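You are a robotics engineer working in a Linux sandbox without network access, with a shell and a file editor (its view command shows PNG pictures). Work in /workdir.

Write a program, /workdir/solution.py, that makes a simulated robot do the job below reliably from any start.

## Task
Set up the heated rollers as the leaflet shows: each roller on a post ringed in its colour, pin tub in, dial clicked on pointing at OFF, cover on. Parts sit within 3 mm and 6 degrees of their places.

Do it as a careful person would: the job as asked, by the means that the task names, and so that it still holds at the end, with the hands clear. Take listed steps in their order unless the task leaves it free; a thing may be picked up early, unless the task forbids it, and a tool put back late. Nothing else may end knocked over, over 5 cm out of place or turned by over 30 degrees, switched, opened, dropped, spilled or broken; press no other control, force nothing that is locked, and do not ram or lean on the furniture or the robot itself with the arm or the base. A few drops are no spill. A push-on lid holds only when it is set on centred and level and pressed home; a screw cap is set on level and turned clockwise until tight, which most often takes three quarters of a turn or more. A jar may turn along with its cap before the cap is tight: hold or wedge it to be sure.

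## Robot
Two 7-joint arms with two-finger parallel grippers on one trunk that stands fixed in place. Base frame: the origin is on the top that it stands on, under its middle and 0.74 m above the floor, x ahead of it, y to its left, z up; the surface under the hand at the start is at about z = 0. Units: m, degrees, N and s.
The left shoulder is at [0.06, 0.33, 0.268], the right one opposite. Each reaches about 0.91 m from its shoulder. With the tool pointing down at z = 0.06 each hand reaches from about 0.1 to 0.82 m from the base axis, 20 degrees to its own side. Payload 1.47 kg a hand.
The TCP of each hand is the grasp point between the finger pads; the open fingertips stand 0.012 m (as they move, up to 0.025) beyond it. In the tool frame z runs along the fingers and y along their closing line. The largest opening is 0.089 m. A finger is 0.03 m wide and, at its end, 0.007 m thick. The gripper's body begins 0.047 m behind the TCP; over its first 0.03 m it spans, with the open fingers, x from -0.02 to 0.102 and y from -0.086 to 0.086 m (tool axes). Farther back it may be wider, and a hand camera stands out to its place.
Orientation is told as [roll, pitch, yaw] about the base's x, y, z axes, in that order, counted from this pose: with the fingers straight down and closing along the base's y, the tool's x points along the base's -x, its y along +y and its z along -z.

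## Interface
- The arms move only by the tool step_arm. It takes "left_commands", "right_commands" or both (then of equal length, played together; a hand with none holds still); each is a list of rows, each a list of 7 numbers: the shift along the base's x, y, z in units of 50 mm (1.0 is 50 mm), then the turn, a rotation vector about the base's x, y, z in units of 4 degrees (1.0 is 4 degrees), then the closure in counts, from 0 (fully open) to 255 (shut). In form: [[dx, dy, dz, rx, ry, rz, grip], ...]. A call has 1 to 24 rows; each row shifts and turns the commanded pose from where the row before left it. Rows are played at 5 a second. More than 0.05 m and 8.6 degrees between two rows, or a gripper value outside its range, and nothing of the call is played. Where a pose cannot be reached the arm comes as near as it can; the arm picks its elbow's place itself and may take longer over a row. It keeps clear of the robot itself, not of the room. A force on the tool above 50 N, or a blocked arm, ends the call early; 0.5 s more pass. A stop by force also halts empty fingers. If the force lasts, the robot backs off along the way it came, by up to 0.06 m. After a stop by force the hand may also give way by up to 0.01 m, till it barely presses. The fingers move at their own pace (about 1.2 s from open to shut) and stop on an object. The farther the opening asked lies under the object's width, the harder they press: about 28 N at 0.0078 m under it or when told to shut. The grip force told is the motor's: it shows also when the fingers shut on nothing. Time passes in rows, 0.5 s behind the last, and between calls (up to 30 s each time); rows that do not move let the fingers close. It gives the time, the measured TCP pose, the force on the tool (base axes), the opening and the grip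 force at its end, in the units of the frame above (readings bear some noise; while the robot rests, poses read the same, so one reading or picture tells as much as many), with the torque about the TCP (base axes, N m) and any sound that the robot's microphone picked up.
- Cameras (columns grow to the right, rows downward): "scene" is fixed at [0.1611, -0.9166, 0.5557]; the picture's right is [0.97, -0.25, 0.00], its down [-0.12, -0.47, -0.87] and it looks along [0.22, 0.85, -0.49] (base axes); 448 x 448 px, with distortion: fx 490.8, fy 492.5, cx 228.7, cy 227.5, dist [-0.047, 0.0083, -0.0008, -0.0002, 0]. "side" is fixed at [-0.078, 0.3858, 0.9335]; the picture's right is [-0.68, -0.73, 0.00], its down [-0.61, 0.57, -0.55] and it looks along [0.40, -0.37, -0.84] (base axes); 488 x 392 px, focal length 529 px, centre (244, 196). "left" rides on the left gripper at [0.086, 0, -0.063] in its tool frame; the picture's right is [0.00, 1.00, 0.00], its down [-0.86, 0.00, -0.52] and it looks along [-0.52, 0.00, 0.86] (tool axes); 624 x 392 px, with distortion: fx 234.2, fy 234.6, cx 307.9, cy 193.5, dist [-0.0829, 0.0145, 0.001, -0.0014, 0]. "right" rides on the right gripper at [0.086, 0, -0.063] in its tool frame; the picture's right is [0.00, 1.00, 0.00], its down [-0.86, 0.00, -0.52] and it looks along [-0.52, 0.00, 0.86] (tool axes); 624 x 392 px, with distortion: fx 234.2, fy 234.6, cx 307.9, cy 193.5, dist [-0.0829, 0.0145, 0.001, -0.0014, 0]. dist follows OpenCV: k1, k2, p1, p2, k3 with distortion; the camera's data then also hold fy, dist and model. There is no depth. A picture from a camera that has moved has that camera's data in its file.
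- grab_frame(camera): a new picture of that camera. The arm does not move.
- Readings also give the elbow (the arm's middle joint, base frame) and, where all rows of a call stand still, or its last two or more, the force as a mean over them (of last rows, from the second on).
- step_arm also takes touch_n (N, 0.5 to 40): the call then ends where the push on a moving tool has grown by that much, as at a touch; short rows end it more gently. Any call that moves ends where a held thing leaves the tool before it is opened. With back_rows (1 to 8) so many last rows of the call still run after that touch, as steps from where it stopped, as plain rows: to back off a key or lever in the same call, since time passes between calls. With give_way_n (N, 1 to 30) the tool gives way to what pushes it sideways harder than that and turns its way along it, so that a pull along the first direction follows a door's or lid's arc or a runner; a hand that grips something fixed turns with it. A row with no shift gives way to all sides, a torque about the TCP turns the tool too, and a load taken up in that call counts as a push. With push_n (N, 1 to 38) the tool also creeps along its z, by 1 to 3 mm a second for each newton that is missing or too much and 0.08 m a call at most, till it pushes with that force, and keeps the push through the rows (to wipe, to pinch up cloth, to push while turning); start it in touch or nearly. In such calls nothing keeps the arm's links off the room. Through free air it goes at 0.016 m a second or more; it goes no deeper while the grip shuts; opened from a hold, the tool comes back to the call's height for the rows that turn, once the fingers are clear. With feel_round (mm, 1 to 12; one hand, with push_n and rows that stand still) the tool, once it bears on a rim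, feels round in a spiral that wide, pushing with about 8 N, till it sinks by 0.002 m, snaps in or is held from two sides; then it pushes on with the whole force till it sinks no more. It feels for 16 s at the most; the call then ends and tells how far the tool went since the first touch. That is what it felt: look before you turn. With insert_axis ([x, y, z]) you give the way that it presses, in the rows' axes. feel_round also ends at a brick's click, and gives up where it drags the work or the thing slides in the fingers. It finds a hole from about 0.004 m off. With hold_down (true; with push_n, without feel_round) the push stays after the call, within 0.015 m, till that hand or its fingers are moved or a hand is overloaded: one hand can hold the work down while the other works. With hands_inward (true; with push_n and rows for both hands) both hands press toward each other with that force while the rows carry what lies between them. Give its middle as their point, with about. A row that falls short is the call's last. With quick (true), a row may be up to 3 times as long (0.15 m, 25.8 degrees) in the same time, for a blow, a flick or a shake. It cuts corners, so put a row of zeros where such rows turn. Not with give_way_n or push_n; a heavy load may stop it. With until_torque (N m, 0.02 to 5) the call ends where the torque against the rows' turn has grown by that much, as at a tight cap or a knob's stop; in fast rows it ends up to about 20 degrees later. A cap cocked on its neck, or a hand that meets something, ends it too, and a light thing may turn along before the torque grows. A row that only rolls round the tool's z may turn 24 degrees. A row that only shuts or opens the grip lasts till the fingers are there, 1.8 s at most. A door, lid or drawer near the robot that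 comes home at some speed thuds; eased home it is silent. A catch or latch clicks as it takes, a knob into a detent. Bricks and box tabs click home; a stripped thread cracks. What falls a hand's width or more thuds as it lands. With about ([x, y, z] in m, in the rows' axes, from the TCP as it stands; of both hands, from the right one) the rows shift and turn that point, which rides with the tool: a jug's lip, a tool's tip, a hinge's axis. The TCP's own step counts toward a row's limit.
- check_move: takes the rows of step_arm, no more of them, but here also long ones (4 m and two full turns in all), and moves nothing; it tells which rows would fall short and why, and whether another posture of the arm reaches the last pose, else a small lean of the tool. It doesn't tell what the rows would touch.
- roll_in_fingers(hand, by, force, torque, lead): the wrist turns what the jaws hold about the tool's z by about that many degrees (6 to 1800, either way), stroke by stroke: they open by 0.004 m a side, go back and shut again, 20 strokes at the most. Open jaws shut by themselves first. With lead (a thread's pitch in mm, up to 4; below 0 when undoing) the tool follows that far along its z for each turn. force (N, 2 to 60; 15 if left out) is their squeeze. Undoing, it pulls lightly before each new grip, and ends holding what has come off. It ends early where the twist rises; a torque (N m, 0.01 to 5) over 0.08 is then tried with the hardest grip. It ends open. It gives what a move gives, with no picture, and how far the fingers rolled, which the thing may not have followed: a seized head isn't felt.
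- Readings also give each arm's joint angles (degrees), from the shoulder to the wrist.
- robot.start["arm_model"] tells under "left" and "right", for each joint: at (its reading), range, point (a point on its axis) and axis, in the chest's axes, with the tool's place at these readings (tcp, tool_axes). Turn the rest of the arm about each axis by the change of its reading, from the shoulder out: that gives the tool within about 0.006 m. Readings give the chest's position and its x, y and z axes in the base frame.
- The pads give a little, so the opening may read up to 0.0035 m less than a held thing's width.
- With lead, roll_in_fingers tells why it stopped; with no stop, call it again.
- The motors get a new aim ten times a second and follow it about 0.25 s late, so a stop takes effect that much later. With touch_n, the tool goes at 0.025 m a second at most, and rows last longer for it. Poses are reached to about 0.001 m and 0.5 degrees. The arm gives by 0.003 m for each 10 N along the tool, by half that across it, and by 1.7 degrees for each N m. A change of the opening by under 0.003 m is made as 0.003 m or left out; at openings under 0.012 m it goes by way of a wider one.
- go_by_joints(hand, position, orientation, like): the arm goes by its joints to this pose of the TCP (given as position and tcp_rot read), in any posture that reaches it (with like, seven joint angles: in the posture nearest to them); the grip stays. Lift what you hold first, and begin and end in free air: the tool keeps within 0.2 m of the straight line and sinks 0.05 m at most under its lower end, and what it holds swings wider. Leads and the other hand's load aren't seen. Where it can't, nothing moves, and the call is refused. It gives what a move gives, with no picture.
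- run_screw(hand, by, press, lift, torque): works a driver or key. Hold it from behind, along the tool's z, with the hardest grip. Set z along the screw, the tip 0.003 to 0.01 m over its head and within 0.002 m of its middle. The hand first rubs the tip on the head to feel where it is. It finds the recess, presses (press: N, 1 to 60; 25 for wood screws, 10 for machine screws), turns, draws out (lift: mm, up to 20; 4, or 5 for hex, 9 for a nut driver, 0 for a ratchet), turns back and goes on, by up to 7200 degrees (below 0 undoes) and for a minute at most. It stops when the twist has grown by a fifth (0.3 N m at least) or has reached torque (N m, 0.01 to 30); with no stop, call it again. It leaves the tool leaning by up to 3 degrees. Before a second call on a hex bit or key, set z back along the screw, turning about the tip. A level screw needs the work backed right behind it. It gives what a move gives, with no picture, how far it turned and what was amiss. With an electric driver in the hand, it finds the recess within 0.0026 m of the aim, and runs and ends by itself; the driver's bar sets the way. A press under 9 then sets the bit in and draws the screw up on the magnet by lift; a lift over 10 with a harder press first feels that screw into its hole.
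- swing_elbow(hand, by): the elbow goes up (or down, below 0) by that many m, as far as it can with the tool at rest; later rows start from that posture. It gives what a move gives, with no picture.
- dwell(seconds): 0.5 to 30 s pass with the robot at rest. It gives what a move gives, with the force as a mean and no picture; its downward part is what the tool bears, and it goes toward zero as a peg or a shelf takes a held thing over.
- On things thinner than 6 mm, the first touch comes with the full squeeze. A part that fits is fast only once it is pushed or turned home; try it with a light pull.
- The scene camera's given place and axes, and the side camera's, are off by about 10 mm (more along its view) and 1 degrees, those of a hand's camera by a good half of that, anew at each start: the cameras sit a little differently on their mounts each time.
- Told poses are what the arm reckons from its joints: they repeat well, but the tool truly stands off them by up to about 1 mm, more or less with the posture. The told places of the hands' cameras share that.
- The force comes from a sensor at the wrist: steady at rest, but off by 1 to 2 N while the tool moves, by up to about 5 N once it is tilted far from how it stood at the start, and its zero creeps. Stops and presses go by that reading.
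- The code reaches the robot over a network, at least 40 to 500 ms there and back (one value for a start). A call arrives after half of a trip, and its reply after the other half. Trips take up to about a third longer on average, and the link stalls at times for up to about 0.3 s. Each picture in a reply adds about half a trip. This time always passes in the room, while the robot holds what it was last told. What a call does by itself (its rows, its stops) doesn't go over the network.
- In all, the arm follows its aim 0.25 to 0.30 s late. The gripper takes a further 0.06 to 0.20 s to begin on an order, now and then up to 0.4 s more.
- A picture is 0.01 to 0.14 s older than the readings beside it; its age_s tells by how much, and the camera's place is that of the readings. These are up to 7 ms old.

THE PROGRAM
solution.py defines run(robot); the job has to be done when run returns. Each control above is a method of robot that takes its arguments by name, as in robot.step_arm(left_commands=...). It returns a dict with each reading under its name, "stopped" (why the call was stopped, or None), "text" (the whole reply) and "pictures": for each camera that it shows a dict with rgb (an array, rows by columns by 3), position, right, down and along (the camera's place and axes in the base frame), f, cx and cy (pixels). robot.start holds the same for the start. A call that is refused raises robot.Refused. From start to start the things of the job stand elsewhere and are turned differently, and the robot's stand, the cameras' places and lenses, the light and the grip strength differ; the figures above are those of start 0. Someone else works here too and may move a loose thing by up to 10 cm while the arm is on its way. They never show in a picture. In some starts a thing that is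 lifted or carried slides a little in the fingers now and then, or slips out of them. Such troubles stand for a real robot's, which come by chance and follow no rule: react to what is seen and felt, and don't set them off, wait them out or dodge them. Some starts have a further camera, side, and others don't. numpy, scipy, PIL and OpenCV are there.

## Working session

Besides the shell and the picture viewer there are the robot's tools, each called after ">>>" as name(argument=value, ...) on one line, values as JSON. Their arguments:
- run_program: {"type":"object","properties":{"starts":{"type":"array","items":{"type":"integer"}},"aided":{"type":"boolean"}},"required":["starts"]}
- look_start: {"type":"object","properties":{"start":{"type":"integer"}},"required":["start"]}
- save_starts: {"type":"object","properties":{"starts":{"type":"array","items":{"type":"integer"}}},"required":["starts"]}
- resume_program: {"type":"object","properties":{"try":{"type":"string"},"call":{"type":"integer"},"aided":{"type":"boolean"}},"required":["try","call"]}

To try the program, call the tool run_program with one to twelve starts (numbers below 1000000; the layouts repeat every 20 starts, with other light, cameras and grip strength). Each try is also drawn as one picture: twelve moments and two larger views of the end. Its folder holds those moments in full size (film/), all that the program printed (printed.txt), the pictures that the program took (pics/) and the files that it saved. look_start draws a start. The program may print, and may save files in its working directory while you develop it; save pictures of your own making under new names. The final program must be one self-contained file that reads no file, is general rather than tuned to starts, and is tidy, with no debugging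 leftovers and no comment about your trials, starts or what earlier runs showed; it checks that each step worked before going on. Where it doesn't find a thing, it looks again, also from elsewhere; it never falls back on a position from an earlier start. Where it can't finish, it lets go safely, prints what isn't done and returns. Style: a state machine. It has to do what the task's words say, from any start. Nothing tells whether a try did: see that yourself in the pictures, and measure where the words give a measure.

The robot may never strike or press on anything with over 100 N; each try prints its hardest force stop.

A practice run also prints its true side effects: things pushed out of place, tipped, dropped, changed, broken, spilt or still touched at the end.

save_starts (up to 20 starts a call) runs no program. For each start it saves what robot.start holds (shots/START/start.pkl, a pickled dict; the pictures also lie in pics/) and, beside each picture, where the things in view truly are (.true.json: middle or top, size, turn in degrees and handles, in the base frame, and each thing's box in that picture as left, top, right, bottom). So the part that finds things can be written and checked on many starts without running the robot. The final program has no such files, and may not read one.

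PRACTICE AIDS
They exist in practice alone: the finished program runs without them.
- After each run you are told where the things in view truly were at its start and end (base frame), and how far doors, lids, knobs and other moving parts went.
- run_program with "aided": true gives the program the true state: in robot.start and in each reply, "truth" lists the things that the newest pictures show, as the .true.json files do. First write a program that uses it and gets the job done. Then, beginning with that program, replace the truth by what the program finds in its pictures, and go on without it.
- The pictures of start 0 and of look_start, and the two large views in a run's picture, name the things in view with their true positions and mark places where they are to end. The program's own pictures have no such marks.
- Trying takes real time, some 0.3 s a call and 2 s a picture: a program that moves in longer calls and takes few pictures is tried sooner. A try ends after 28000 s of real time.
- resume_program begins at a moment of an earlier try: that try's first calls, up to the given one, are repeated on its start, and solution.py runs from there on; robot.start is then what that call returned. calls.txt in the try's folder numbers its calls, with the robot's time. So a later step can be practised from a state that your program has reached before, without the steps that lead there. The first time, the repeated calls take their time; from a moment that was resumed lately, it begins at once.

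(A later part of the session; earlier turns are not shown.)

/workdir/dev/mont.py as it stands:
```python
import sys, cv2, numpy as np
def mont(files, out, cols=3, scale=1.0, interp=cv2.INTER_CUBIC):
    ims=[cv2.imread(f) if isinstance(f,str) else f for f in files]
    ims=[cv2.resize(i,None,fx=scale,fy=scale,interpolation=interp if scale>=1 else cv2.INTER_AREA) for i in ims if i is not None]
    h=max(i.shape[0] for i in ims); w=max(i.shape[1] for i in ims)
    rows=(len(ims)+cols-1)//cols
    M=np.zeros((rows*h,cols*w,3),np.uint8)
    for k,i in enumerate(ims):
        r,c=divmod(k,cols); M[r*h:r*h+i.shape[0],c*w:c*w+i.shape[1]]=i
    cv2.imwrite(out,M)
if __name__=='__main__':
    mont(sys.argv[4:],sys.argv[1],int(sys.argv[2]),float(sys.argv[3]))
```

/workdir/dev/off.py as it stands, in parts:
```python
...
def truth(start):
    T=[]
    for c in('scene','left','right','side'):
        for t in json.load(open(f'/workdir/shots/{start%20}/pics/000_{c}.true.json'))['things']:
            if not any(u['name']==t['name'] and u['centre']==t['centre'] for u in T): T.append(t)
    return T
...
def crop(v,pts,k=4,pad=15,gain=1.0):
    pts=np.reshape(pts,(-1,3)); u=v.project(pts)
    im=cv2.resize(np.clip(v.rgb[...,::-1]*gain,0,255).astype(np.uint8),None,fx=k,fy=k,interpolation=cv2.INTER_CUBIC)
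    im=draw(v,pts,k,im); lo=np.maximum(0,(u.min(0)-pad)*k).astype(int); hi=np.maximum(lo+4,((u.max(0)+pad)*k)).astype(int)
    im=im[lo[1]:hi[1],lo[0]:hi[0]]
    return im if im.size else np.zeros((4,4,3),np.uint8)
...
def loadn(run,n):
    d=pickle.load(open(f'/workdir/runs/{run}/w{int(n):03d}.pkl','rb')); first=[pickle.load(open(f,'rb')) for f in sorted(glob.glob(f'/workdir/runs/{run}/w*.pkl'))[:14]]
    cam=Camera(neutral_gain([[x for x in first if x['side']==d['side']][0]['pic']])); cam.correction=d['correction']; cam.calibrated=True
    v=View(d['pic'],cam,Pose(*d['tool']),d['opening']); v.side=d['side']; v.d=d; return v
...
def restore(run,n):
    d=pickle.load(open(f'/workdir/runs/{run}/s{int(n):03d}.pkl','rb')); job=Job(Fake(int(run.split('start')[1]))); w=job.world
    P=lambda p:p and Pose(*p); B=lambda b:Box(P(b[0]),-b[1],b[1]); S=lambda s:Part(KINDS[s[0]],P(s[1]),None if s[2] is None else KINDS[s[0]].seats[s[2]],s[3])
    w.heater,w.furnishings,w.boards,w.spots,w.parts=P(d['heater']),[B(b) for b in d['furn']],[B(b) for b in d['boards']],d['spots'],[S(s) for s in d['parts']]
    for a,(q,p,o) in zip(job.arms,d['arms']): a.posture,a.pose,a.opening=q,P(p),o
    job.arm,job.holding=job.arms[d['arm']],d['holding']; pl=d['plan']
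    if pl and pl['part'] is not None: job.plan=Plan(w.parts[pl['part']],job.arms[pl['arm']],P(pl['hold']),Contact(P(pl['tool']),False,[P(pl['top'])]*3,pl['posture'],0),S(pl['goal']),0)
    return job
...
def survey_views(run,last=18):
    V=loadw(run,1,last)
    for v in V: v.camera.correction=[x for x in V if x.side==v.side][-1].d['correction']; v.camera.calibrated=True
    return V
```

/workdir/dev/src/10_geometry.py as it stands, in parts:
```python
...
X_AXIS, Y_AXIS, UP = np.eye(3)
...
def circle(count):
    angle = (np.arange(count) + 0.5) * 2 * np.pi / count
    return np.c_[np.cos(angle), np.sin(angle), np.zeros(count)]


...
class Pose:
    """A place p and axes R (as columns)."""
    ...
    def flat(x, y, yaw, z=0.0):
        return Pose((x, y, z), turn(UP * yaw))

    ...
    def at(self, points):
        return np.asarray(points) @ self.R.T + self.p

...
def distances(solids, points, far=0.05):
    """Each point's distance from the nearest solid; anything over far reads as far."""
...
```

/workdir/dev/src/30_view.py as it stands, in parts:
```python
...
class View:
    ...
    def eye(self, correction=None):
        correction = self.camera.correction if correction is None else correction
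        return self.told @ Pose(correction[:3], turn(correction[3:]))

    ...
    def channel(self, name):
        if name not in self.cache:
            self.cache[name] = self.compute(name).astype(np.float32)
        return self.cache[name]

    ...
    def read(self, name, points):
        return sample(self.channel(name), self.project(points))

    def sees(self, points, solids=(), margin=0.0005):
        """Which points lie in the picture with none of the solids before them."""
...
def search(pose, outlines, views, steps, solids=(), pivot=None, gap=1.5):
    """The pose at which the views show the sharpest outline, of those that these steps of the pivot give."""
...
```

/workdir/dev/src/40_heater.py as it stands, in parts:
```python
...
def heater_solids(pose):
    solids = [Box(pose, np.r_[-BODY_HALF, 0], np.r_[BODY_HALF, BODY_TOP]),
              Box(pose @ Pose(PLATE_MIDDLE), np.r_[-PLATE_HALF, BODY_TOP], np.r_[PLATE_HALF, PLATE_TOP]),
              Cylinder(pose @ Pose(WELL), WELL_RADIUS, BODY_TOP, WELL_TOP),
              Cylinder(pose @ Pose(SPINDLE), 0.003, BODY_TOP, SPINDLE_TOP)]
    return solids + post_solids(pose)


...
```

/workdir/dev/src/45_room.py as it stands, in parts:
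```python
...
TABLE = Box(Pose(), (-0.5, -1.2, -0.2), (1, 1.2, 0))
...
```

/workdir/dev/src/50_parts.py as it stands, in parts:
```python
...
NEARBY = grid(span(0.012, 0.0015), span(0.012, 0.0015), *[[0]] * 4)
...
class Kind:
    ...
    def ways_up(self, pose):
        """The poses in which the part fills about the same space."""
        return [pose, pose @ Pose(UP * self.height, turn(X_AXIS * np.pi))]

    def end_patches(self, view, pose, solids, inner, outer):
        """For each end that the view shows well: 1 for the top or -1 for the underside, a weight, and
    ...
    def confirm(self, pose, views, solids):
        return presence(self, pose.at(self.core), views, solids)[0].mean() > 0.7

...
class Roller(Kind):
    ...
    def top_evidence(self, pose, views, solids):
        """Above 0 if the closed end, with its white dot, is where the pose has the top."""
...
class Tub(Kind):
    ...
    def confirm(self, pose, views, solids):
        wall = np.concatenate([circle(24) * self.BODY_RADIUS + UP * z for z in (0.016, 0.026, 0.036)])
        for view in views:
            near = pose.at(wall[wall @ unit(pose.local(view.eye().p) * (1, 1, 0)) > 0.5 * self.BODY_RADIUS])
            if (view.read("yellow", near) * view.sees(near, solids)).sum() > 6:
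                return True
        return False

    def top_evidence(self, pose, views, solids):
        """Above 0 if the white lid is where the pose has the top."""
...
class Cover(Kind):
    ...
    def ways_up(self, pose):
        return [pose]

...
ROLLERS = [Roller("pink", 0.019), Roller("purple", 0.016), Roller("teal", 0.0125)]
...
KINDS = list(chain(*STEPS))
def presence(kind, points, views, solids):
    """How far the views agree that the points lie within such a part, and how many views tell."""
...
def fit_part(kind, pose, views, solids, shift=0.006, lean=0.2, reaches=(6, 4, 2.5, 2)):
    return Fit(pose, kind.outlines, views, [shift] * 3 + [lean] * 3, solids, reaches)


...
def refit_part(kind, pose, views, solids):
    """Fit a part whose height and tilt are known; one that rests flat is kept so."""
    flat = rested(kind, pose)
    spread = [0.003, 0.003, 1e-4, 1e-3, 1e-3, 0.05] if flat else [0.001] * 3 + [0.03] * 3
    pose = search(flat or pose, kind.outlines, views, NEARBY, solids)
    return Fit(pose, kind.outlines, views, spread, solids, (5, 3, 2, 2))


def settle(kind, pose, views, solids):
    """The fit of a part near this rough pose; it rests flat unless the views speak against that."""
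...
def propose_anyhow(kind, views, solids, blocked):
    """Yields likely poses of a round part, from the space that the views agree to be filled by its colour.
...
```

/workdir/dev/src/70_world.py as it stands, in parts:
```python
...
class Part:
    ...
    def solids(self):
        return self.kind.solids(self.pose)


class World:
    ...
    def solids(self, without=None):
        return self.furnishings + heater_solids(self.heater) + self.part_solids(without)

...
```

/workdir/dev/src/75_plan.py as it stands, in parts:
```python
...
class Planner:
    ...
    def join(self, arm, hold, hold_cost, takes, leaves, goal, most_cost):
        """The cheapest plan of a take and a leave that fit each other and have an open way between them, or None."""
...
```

```bash
cd /workdir/dev; cat > t53.py <<'E'
from off import *
import off
run=sys.argv[1]
V=survey_views(run); job=restore(run,3); w=job.world
fixed=w.furnishings+heater_solids(w.heater)
print([ (b.pose.p.round(3),b.half.round(3)) for b in w.furnishings])
kind=KINDS[0]; blocked=[]
for pose in propose_anyhow(kind,V,fixed,blocked):
    around=fixed+blocked; p0=pose
    pose = search(pose, kind.outlines, V, NEARBY, around)
    pose = fit_part(kind, pose, V, around, 0.003, 0.05, (5, 4, 3)).pose
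    fit = max((settle(kind, way, V, around) for way in kind.ways_up(pose)),key=lambda fit: np.tanh(kind.top_evidence(fit.pose, V, around)) + 4 * fit.support)
    ok=(fit.support > 0.45 and (fit.hits >= 8).sum() >= 2 and kind.confirm(fit.pose, V, fixed) and distances(blocked + [TABLE], fit.pose.at(kind.core)).min() > 0)
    print(p0.p,round(p0.tilt),'->',fit.pose.p,round(fit.pose.tilt),'sup %.2f'%fit.support,presence(kind,fit.pose.at(kind.core),V,fixed)[0].mean(),ok)
    if ok: blocked+=kind.solids(fit.pose)
P=Pose((0.358,0.102,0.008))
print(presence(kind,P.at(kind.core),V,fixed))
print([ (round(v.sees(P.at(kind.core),fixed).mean(),2),round(float(v.read('pink',P.at(kind.core)).mean()),2)) for v in V])
ims=[cv2.resize(crop(v,P.at(kind.core),3,30),(200,200)) for v in V]
cv2.imwrite('/workdir/view/a.png',np.vstack([np.hstack(ims[i:i+6]) for i in (0,6,12)]))
E
OMP_NUM_THREADS=1 python t53.py 024_start408
```

```text
[(array([ 0.593, -0.177,  0.127]), array([0.148, 0.21 , 0.01 ])), (array([ 0.651, -0.177,  0.06 ]), array([0.065, 0.21 , 0.06 ])), (array([0.364, 0.424, 0.045]), array([0.147, 0.117, 0.045])), (array([0.364, 0.424, 0.08 ]), array([0.117, 0.087, 0.08 ])), (array([ 0.363, -0.723,  0.025]), array([0.152, 0.082, 0.025])), (array([ 0.363, -0.723,  0.045]), array([0.122, 0.052, 0.045]))]
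[0.407  0.2665 0.0071] 20 -> [0.4023 0.2565 0.008 ] 0 sup 0.75 0.9288412955560027 True
[ 0.282  0.25  -0.001] 0 -> [0.2824 0.2507 0.0079] 0 sup 0.79 0.8334574782308968 True
[0.3443 0.3176 0.105 ] 90 -> [0.3322 0.325  0.1018] 94 sup 0.33 0.7362151511013507 False
[0.3323 0.3176 0.105 ] 90 -> [0.3322 0.325  0.1018] 94 sup 0.33 0.7362151511013507 False
[0.4237 0.3264 0.105 ] 90 -> [0.4224 0.3245 0.102 ] 90 sup 0.29 0.9440743544697762 False
[0.3203 0.3176 0.105 ] 90 -> [0.3148 0.3247 0.1039] 100 sup 0.14 0.6993979720700355 False
[0.4357 0.3264 0.111 ] 90 -> [0.3547 0.3248 0.1021] 92 sup 0.31 0.9225869821694991 False
[0.355  0.3205 0.0911] 20 -> [0.3642 0.3043 0.1496] 153 sup 0.12 0.793908833214397 False
[0.4063 0.3241 0.1   ] 60 -> [0.3339 0.3188 0.1108] 113 sup 0.22 0.7002245157981468 False
[0.371  0.3205 0.1031] 20 -> [0.357  0.2985 0.1551] 154 sup 0.11 0.8590745508009491 False
[0.4183 0.3241 0.1   ] 60 -> [0.3649 0.3082 0.1249] 124 sup 0.10 0.7266637872110684 False
(array([0.6907, 0.5692, 0.83  , 0.7251, 0.6639, 0.7104, 0.6345, 0.7784, 0.6654, 0.7977, 0.768 , 0.4041, 0.3122, 0.7362, 0.5065, 0.5563, 0.146 , 0.1303, 0.2434, 0.2792]), array([12.45  , 11.6   , 11.6   ,  9.0566, 12.2002, 12.0416,  8.7071, 12.0629, 14.6415, 14.15  , 13.1207, 11.6138, 14.    , 14.    , 14.15  , 15.    , 14.    , 13.    ,
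       14.    , 14.    ]))
[(np.float64(1.0), 0.31), (np.float64(1.0), 0.41), (np.float64(1.0), 0.51), (np.float64(0.0), 0.0), (np.float64(1.0), 0.35), (np.float64(1.0), 0.42), (np.float64(1.0), 0.46), (np.float64(0.95), 0.94), (np.float64(0.0), 0.5), (np.float64(1.0), 0.36), (np.float64(1.0), 0.64), (np.float64(0.0), 0.0), (np.float64(0.7), 0.55), (np.float64(1.0), 0.45), (np.float64(1.0), 0.54), (np.float64(1.0), 0.71), (np.float64(1.0), 0.55), (np.float64(1.0), 0.15)]
```

View /workdir/view/a.png

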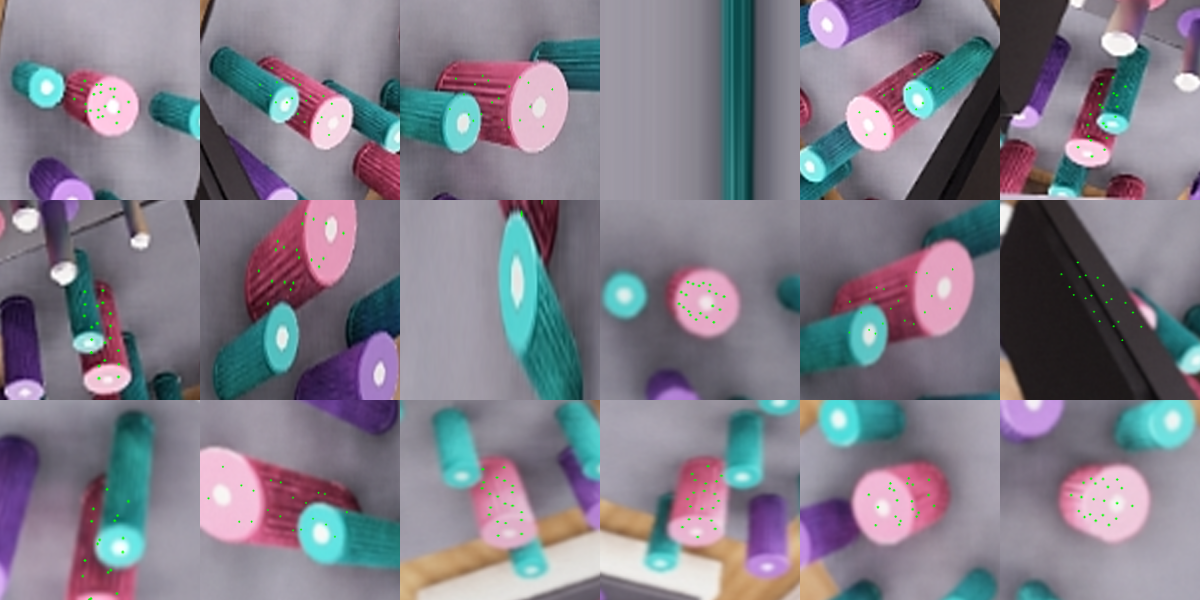

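```bash
cd /workdir/dev; cat > t54.py <<'E'
from off import *
import matplotlib
E
cat > t54.py <<'E'
from off import *
R={}
for d in sorted(glob.glob('/workdir/runs/02[0234]_start*')):
    run=os.path.basename(d); V=survey_views(run); T=truth(int(run.split('start')[1]))
    H=[t for t in T if t['name']=='roller heater'][0]; H=Pose.flat(*H['centre'][:2],np.radians(H['yaw']))
    ups=[(k,Pose(np.array(t['centre'])-UP*0.034)) for k in ROLLERS for t in T if t['name'].startswith(k.channel+' hair') and t['tilt']<3]
    if run.endswith(('206','406')): pass
    for side in('right','left'):
        out=[]
        W=[v for v in V if v.side==side]
        for k in ROLLERS:
            S=[]
            for kk,p in ups:
                if kk is k:
                    P=p.at(circle(8)*(k.radius+0.004)/2+UP*0.068)
                    for v in W:
                        if v.sees(P).all() and np.linalg.norm(v.eye().p-p.p)<0.45: S.append(np.median(v.read('hsv',P),0))
            S=np.array(S); out.append('%s h%3.0f s%.2f/%.2f v%.2f'%(k.channel[:2],np.median(S[:,0]),*np.percentile(S[:,1],[10,50]),np.median(S[:,2])))
        P=H.at(np.c_[np.full(8,0.085),np.linspace(-0.09,0.09,8),np.full(8,0.042)])
        S=np.array([np.median(v.read('hsv',P),0) for v in W if v.sees(P).all()]); out.append('body h%3.0f s%.2f v%.2f'%tuple(np.median(S,0)))
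        print(run[-3:],side[0],' | '.join(out),W[0].camera.gain.round(2),flush=True)
E
OMP_NUM_THREADS=1 python t54.py
```

```text
102 r pi h335 s0.30/0.35 v0.86 | pu h267 s0.35/0.39 v0.76 | te h180 s0.43/0.46 v0.70 | body h 63 s0.04 v0.85 [0.92 1.04 1.05]
102 l pi h336 s0.27/0.38 v0.87 | pu h268 s0.43/0.44 v0.81 | te h180 s0.52/0.60 v0.71 | body h 77 s0.03 v0.87 [0.92 1.04 1.06]Traceback (most recent call last):
  File "/workdir/dev/t54.py", line 18, in <module>
    S=np.array(S); out.append('%s h%3.0f s%.2f/%.2f v%.2f'%(k.channel[:2],np.median(S[:,0]),*np.percentile(S[:,1],[10,50]),np.median(S[:,2])))
                                                                                    ~^^^^^
IndexError: too many indices for array: array is 1-dimensional, but 2 were indexed
```

```bash
cd /workdir/dev; sed -i 's/S=np.array(S); out.append(.%s h/S=np.array(S or [[0,0,0]]); out.append('"'"'%s h/' t54.py; OMP_NUM_THREADS=1 python t54.py
```

```text
102 r pi h335 s0.30/0.35 v0.86 | pu h267 s0.35/0.39 v0.76 | te h180 s0.43/0.46 v0.70 | body h 63 s0.04 v0.85 [0.92 1.04 1.05]
102 l pi h336 s0.27/0.38 v0.87 | pu h268 s0.43/0.44 v0.81 | te h180 s0.52/0.60 v0.71 | body h 77 s0.03 v0.87 [0.92 1.04 1.06]
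105 r pi h338 s0.39/0.39 v0.96 | pu h  0 s0.00/0.00 v0.00 | te h179 s0.55/0.60 v0.80 | body h 40 s0.06 v0.73 [1.04 1.02 0.95]
105 l pi h334 s0.34/0.41 v0.89 | pu h266 s0.42/0.44 v0.77 | te h180 s0.50/0.60 v0.73 | body h 32 s0.06 v0.73 [0.97 1.03 1.01]
107 r pi h335 s0.41/0.41 v0.98 | pu h268 s0.38/0.41 v0.87 | te h182 s0.55/0.55 v0.81 | body h 27 s0.04 v0.86 [0.98 1.03 1.01]
107 l pi h335 s0.38/0.48 v0.76 | pu h268 s0.41/0.52 v0.62 | te h183 s0.59/0.65 v0.58 | body h 24 s0.03 v0.76 [0.95 1.03 1.03]
111 r pi h328 s0.30/0.30 v0.84 | pu h268 s0.41/0.43 v0.84 | te h  0 s0.00/0.00 v0.00 | body h 29 s0.07 v0.75 [0.93 1.02 1.06]
111 l pi h335 s0.21/0.41 v0.91 | pu h272 s0.34/0.42 v0.95 | te h180 s0.51/0.60 v0.77 | body h 29 s0.08 v0.84 [0.91 1.02 1.07]
116 r pi h330 s0.26/0.26 v0.95 | pu h268 s0.30/0.30 v0.89 | te h180 s0.46/0.51 v0.83 | body h 31 s0.03 v0.80 [0.95 1.03 1.03]
116 l pi h331 s0.29/0.35 v0.90 | pu h268 s0.32/0.42 v0.83 | te h180 s0.46/0.60 v0.77 | body h 64 s0.02 v0.81 [0.96 1.02 1.03]
118 r pi h336 s0.33/0.33 v0.95 | pu h268 s0.31/0.34 v0.93 | te h  0 s0.00/0.00 v0.00 | body h143 s0.04 v0.97 [0.96 1.02 1.02]
118 l pi h335 s0.27/0.41 v0.86 | pu h271 s0.39/0.48 v0.74 | te h180 s0.48/0.61 v0.65 | body h 92 s0.03 v0.86 [0.95 1.02 1.04]
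202 r pi h323 s0.18/0.22 v1.00 | pu h267 s0.27/0.30 v0.95 | te h177 s0.50/0.52 v0.90 | body h 88 s0.05 v1.03 [1.   1.03 0.98]
202 l pi h328 s0.26/0.31 v0.88 | pu h267 s0.37/0.42 v0.81 | te h181 s0.53/0.60 v0.74 | body h102 s0.02 v0.87 [1.   1.01 0.99]
203 r pi h329 s0.25/0.25 v0.86 | pu h267 s0.29/0.35 v0.81 | te h180 s0.48/0.57 v0.77 | body h 72 s0.03 v0.79 [0.96 1.03 1.01]
203 l pi h324 s0.14/0.19 v0.93 | pu h268 s0.28/0.34 v0.94 | te h179 s0.49/0.58 v0.90 | body h 86 s0.04 v0.84 [0.93 1.05 1.04]
206 r pi h331 s0.23/0.23 v0.94 | pu h269 s0.31/0.32 v0.90 | te h178 s0.47/0.52 v0.91 | body h105 s0.04 v0.95 [0.98 1.02 1.  ]
206 l pi h332 s0.26/0.28 v0.92 | pu h268 s0.35/0.40 v0.87 | te h178 s0.50/0.57 v0.86 | body h116 s0.04 v0.91 [0.93 1.03 1.04]
208 r pi h334 s0.30/0.30 v0.88 | pu h266 s0.35/0.37 v0.84 | te h177 s0.58/0.65 v0.79 | body h 62 s0.04 v0.75 [0.98 1.03 1.  ]
208 l pi h337 s0.35/0.40 v0.81 | pu h268 s0.41/0.42 v0.75 | te h179 s0.55/0.62 v0.68 | body h 31 s0.04 v0.71 [0.97 1.01 1.02]
209 r pi h336 s0.39/0.39 v0.88 | pu h264 s0.36/0.39 v0.85 | te h181 s0.53/0.53 v0.73 | body h 50 s0.03 v0.85 [1.04 1.02 0.95]
209 l pi h332 s0.33/0.37 v0.88 | pu h267 s0.41/0.45 v0.81 | te h182 s0.58/0.63 v0.74 | body h 42 s0.03 v0.84 [0.99 1.02 1.  ]
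211 r pi h337 s0.31/0.31 v0.81 | pu h267 s0.30/0.37 v0.75 | te h  0 s0.00/0.00 v0.00 | body h 69 s0.04 v0.80 [0.96 1.03 1.02]
211 l pi h333 s0.28/0.32 v0.84 | pu h269 s0.36/0.41 v0.81 | te h180 s0.52/0.58 v0.71 | body h 44 s0.04 v0.79 [0.96 1.02 1.02]
304 r pi h335 s0.34/0.34 v0.84 | pu h266 s0.38/0.42 v0.81 | te h179 s0.56/0.58 v0.74 | body h 73 s0.04 v0.78 [0.93 1.03 1.06]
304 l pi h330 s0.24/0.31 v0.89 | pu h270 s0.33/0.41 v0.85 | te h180 s0.53/0.58 v0.78 | body h 38 s0.04 v0.82 [0.95 1.01 1.04]
308 r pi h338 s0.36/0.36 v0.88 | pu h265 s0.39/0.40 v0.81 | te h176 s0.48/0.54 v0.77 | body h 59 s0.07 v0.81 [0.95 1.04 1.03]
308 l pi h335 s0.33/0.39 v0.92 | pu h267 s0.41/0.46 v0.82 | te h177 s0.56/0.63 v0.74 | body h 67 s0.06 v0.81 [0.92 1.02 1.06]
310 r pi h337 s0.40/0.40 v0.94 | pu h263 s0.36/0.41 v0.88 | te h180 s0.64/0.64 v0.69 | body h 71 s0.02 v0.83 [0.94 1.03 1.04]
310 l pi h336 s0.32/0.40 v0.91 | pu h265 s0.36/0.44 v0.83 | te h180 s0.60/0.62 v0.71 | body h 95 s0.02 v0.86 [0.96 1.02 1.03]
312 r pi h319 s0.20/0.20 v0.93 | pu h  0 s0.00/0.00 v0.00 | te h177 s0.51/0.56 v0.90 | body h 95 s0.05 v0.80 [0.93 1.05 1.04]
312 l pi h333 s0.26/0.32 v0.97 | pu h269 s0.39/0.44 v0.89 | te h179 s0.54/0.60 v0.85 | body h 77 s0.02 v0.93 [0.97 1.01 1.02]
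314 r pi h329 s0.23/0.23 v0.95 | pu h268 s0.31/0.41 v0.95 | te h180 s0.47/0.59 v0.86 | body h 72 s0.03 v0.89 [0.97 1.02 1.02]
314 l pi h335 s0.20/0.38 v0.88 | pu h268 s0.32/0.42 v0.85 | te h180 s0.42/0.56 v0.84 | body h 66 s0.02 v0.83 [0.95 1.02 1.04]
319 r pi h337 s0.36/0.36 v0.94 | pu h269 s0.35/0.44 v0.83 | te h177 s0.64/0.70 v0.78 | body h 84 s0.05 v0.89 [0.95 1.03 1.04]
319 l pi h331 s0.29/0.34 v0.72 | pu h269 s0.31/0.47 v0.56 | te h200 s0.20/0.57 v0.35 | body h100 s0.04 v0.67 [0.97 1.01 1.02]
400 r pi h332 s0.53/0.53 v0.64 | pu h263 s0.49/0.52 v0.64 | te h186 s0.61/0.71 v0.52 | body h277 s0.02 v0.61 [1.04 1.02 0.94]
400 l pi h334 s0.44/0.49 v0.88 | pu h262 s0.48/0.53 v0.75 | te h184 s0.66/0.70 v0.63 | body h 77 s0.03 v0.82 [0.99 1.04 0.97]
401 r pi h336 s0.38/0.38 v0.93 | pu h269 s0.46/0.46 v0.83 | te h180 s0.60/0.60 v0.75 | body h 51 s0.05 v0.80 [1.   1.02 0.99]
401 l pi h336 s0.41/0.46 v0.85 | pu h268 s0.47/0.51 v0.75 | te h182 s0.62/0.64 v0.69 | body h 46 s0.03 v0.79 [0.97 1.02 1.01]
402 r pi h346 s0.27/0.27 v0.88 | pu h273 s0.22/0.24 v0.81 | te h168 s0.43/0.43 v0.81 | body h 98 s0.11 v0.95 [0.88 1.08 1.06]
402 l pi h328 s0.19/0.25 v0.90 | pu h269 s0.34/0.42 v0.83 | te h180 s0.48/0.55 v0.81 | body h128 s0.03 v0.90 [0.96 1.01 1.04]
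405 r pi h320 s0.12/0.12 v0.92 | pu h  0 s0.00/0.00 v0.00 | te h178 s0.35/0.51 v0.89 | body h 60 s0.08 v0.81 [0.92 1.03 1.06]
405 l pi h290 s0.07/0.14 v0.98 | pu h270 s0.39/0.41 v1.02 | te h182 s0.43/0.49 v1.01 | body h 62 s0.04 v0.93 [0.96 1.01 1.03]
406 r pi h338 s0.37/0.37 v0.94 | pu h270 s0.41/0.43 v0.82 | te h178 s0.55/0.56 v0.77 | body h 54 s0.05 v0.84 [0.97 1.02 1.02]
406 l pi h336 s0.37/0.45 v0.87 | pu h268 s0.46/0.49 v0.77 | te h180 s0.55/0.58 v0.71 | body h 69 s0.04 v0.86 [0.94 1.02 1.04]
407 r pi h326 s0.16/0.19 v0.93 | pu h271 s0.29/0.29 v0.95 | te h179 s0.38/0.45 v0.85 | body h 68 s0.02 v0.84 [0.97 1.01 1.02]
407 l pi h334 s0.21/0.31 v0.87 | pu h272 s0.33/0.42 v0.82 | te h179 s0.51/0.60 v0.80 | body h 74 s0.02 v0.82 [0.97 1.01 1.02]
408 r pi h322 s0.13/0.13 v0.87 | pu h268 s0.24/0.24 v0.88 | te h179 s0.38/0.47 v0.89 | body h 49 s0.03 v0.79 [0.97 1.02 1.02]
408 l pi h326 s0.18/0.24 v0.88 | pu h270 s0.29/0.34 v0.90 | te h179 s0.52/0.56 v0.83 | body h 47 s0.03 v0.82 [0.97 1.02 1.02]
413 r pi h326 s0.27/0.27 v0.78 | pu h270 s0.35/0.45 v0.72 | te h180 s0.54/0.55 v0.69 | body h 36 s0.04 v0.65 [1.   1.02 0.98]
413 l pi h331 s0.26/0.33 v0.95 | pu h270 s0.33/0.45 v0.91 | te h179 s0.52/0.61 v0.84 | body h 43 s0.05 v0.86 [0.99 1.04 0.99]
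415 r pi h327 s0.23/0.23 v0.91 | pu h269 s0.31/0.37 v0.94 | te h179 s0.41/0.55 v0.84 | body h147 s0.04 v0.89 [0.91 1.04 1.06]
415 l pi h329 s0.15/0.30 v0.95 | pu h265 s0.29/0.42 v0.95 | te h179 s0.52/0.60 v0.89 | body h148 s0.06 v1.00 [0.96 1.05 1.01]
416 r pi h339 s0.48/0.48 v0.83 | pu h264 s0.47/0.47 v0.72 | te h180 s0.58/0.61 v0.66 | body h 54 s0.04 v0.83 [0.98 1.03 1.  ]
416 l pi h337 s0.44/0.49 v0.74 | pu h265 s0.50/0.53 v0.60 | te h182 s0.64/0.70 v0.55 | body h 21 s0.04 v0.72 [0.96 1.01 1.04]
417 r pi h329 s0.28/0.28 v0.95 | pu h266 s0.27/0.34 v0.92 | te h180 s0.48/0.52 v0.93 | body h 86 s0.03 v0.85 [0.95 1.03 1.02]
417 l pi h329 s0.13/0.30 v0.93 | pu h268 s0.28/0.39 v0.92 | te h180 s0.45/0.55 v0.86 | body h 84 s0.02 v0.87 [0.97 1.03 1.01]
418 r pi h339 s0.34/0.34 v0.89 | pu h271 s0.36/0.37 v0.84 | te h177 s0.45/0.45 v0.78 | body h 83 s0.03 v0.89 [0.94 1.02 1.04]
418 l pi h340 s0.42/0.45 v0.85 | pu h272 s0.44/0.49 v0.65 | te h179 s0.59/0.63 v0.59 | body h 58 s0.03 v0.88 [0.92 1.02 1.08]
```

```bash
cd /workdir/dev; cat > t55.py <<'E'
from off import *
ims=[]
for run,n in (('024_start405',16),('024_start405',11),('024_start402',2),('024_start415',16)):
    v=loadn(run,n); ims.append(v.rgb[...,::-1])
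cv2.imwrite('/workdir/view/a.png',np.vstack([np.hstack(ims[:2]),np.hstack(ims[2:])]))
E
python t55.py
```

```text
(no output)
```

View /workdir/view/a.png

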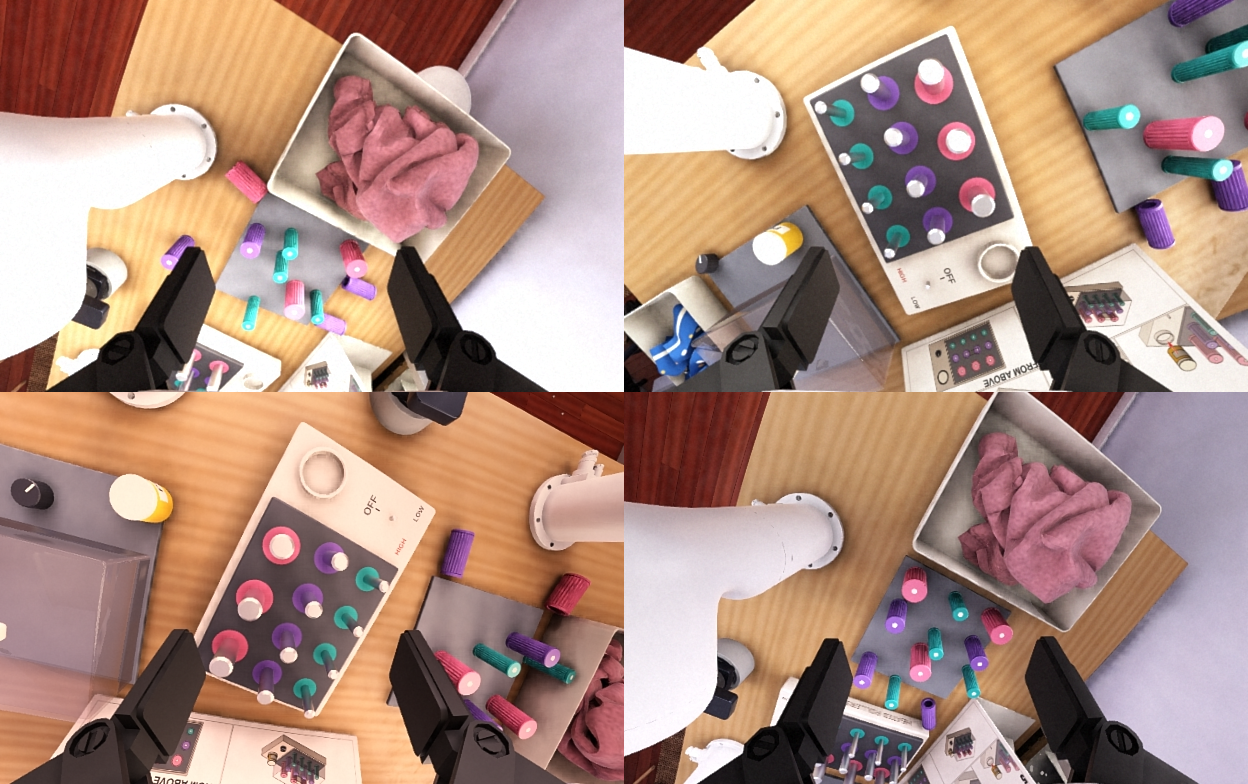

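```bash
cd /workdir/dev; grep -n "channel(\|\.free()\|sample(" src/*.py | cut -c1-170; cat > t56.py <<'E'
from off import *
for d in sorted(glob.glob('/workdir/runs/02[0234]_start*')):
    run=os.path.basename(d); V=survey_views(run); T=truth(int(run.split('start')[1]))
    ups=[(k,Pose(np.array(t['centre'])-UP*0.034)) for k in ROLLERS for t in T if t['name'].startswith(k.channel+' hair') and t['tilt']<3]
    out=[]
    for k,p in ups:
        if k.channel=='teal': continue
        p=refit_part(k,p,V,[]).pose
        S=np.array([[w,*np.median(v.read('white',c),axis=1)] for v in V for s,w,c in k.end_patches(v,p,[],0.0015,0.008) if s>0])
        ev=k.top_evidence(p,V,[])/S[:,0].sum()
        out.append((ev,k.channel[:2],*np.median(S[:,1:],0),(S[:,1]-S[:,2]).min()))
    out.sort(); print(run[-3:],' | '.join('%.2f %s dot %.2f rest %.2f min %.2f'%o for o in out[:2]), '| least rest %.2f'%min(o[3] for o in out),flush=True)
E
OMP_NUM_THREADS=1 python t56.py
```

```text
src/30_view.py:66:    def channel(self, name):
src/30_view.py:75:            return cv2.cvtColor(cv2.GaussianBlur(self.channel("colour"), (0, 0), 0.7), cv2.COLOR_RGB2HSV)
src/30_view.py:76:        hue, saturation, value = self.channel("hsv").transpose(2, 0, 1)
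src/30_view.py:84:            return np.max([self.channel(colour) for colour in ("pink", "purple", "teal")], 0)
src/30_view.py:86:            return self.channel("grey") * ramp(value, 0.55, 0.7)
src/30_view.py:88:            dark = cv2.morphologyEx(self.channel("dark"), cv2.MORPH_CLOSE, np.ones((5, 5)))
src/30_view.py:91:            return cv2.morphologyEx(self.channel("white"), cv2.MORPH_TOPHAT, np.ones((7, 7)))
src/30_view.py:117:        return sample(self.channel(name), self.project(points))
src/30_view.py:121:        seen = sample(self.free(), self.project(points)) > 0.99
src/30_view.py:146:def sample(image, pixels):
src/30_view.py:246:            inside, outside = sample(self.view.channel(name), np.array([pixels[own] - out[own], pixels[own] + out[own]]))
src/30_view.py:292:            colours = sample(view.channel("colour"), pixels[:, None] + across[..., None] * normals[:, None])
src/30_view.py:297:        good = strong & (sample(view.free(), pixels + (found[:, None] + 1) * normals) > 0.99)
src/40_heater.py:75:        return sample(chart, ((points[..., :2] - self.low) / self.cell)[..., ::-1])
102 0.92 pu dot 0.89 rest 0.42 min 0.08 | 0.93 pu dot 0.86 rest 0.39 min 0.10 | least rest 0.39
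105 1.00 pi dot 0.76 rest 0.47 min 0.28 | 1.00 pi dot 0.90 rest 0.59 min 0.19 | least rest 0.41
107 1.00 pi dot 0.69 rest 0.33 min 0.19 | 1.00 pi dot 0.72 rest 0.34 min 0.27 | least rest 0.29
111 0.87 pi dot 0.88 rest 0.53 min 0.10 | 0.91 pi dot 0.91 rest 0.69 min 0.10 | least rest 0.39
116 1.00 pi dot 0.83 rest 0.51 min 0.26 | 1.00 pi dot 0.84 rest 0.49 min 0.25 | least rest 0.36
118 1.00 pi dot 0.89 rest 0.62 min 0.16 | 1.00 pi dot 0.81 rest 0.47 min 0.23 | least rest 0.40
202 0.97 pi dot 0.93 rest 0.68 min 0.13 | 1.00 pi dot 0.89 rest 0.56 min 0.18 | least rest 0.46
203 0.70 pi dot 0.93 rest 0.78 min 0.07 | 1.00 pi dot 0.92 rest 0.60 min 0.19 | least rest 0.54
206 1.00 pi dot 0.91 rest 0.60 min 0.25 | 1.00 pi dot 0.92 rest 0.61 min 0.24 | least rest 0.49
208 1.00 pu dot 0.83 rest 0.42 min 0.33 | 1.00 pi dot 0.79 rest 0.47 min 0.26 | least rest 0.42
209 1.00 pi dot 0.80 rest 0.46 min 0.33 | 1.00 pi dot 0.81 rest 0.45 min 0.30 | least rest 0.35
211 0.92 pi dot 0.82 rest 0.62 min 0.09 | 1.00 pu dot 0.82 rest 0.52 min 0.19 | least rest 0.44
304 0.97 pi dot 0.91 rest 0.67 min 0.12 | 1.00 pu dot 0.91 rest 0.56 min 0.30 | least rest 0.46
308 1.00 pu dot 0.91 rest 0.47 min 0.31 | 1.00 pi dot 0.91 rest 0.50 min 0.33 | least rest 0.46
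310 1.00 pi dot 0.94 rest 0.63 min 0.16 | 1.00 pu dot 0.93 rest 0.50 min 0.24 | least rest 0.39
312 0.99 pi dot 0.95 rest 0.69 min 0.15 | 1.00 pi dot 0.94 rest 0.59 min 0.31 | least rest 0.49
314 0.92 pi dot 0.94 rest 0.73 min 0.05 | 1.00 pi dot 0.86 rest 0.56 min 0.24 | least rest 0.50
319 -1.00 pi dot 0.45 rest 0.45 min -0.00 | -0.96 pi dot 0.43 rest 0.43 min 0.00 | least rest 0.35
400 1.00 pi dot 0.83 rest 0.38 min 0.29 | 1.00 pi dot 0.84 rest 0.39 min 0.33 | least rest 0.29
401 1.00 pi dot 0.81 rest 0.44 min 0.19 | 1.00 pi dot 0.82 rest 0.46 min 0.21 | least rest 0.39
402 0.70 pi dot 0.86 rest 0.67 min 0.02 | 0.84 pi dot 0.85 rest 0.57 min 0.04 | least rest 0.44
405 -0.13 pi dot 0.96 rest 0.91 min -0.00 | 1.00 pi dot 0.96 rest 0.73 min 0.17 | least rest 0.57
406 1.00 pi dot 0.86 rest 0.48 min 0.24 | 1.00 pi dot 0.87 rest 0.49 min 0.26 | least rest 0.39
407 0.98 pi dot 0.89 rest 0.64 min 0.14 | 1.00 pi dot 0.82 rest 0.51 min 0.22 | least rest 0.40
408 0.72 pi dot 0.93 rest 0.76 min 0.09 | 0.97 pi dot 0.89 rest 0.68 min 0.14 | least rest 0.58
413 1.00 pi dot 0.93 rest 0.59 min 0.23 | 1.00 pi dot 0.94 rest 0.55 min 0.25 | least rest 0.48
415 0.60 pi dot 0.94 rest 0.77 min 0.00 | 0.93 pi dot 0.94 rest 0.63 min 0.11 | least rest 0.52
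416 1.00 pu dot 0.78 rest 0.29 min 0.43 | 1.00 pi dot 0.67 rest 0.30 min 0.28 | least rest 0.22
417 0.77 pi dot 0.95 rest 0.76 min 0.09 | 1.00 pu dot 0.88 rest 0.55 min 0.22 | least rest 0.49
418 1.00 pi dot 0.73 rest 0.37 min 0.24 | 1.00 pi dot 0.79 rest 0.44 min 0.31 | least rest 0.32
```

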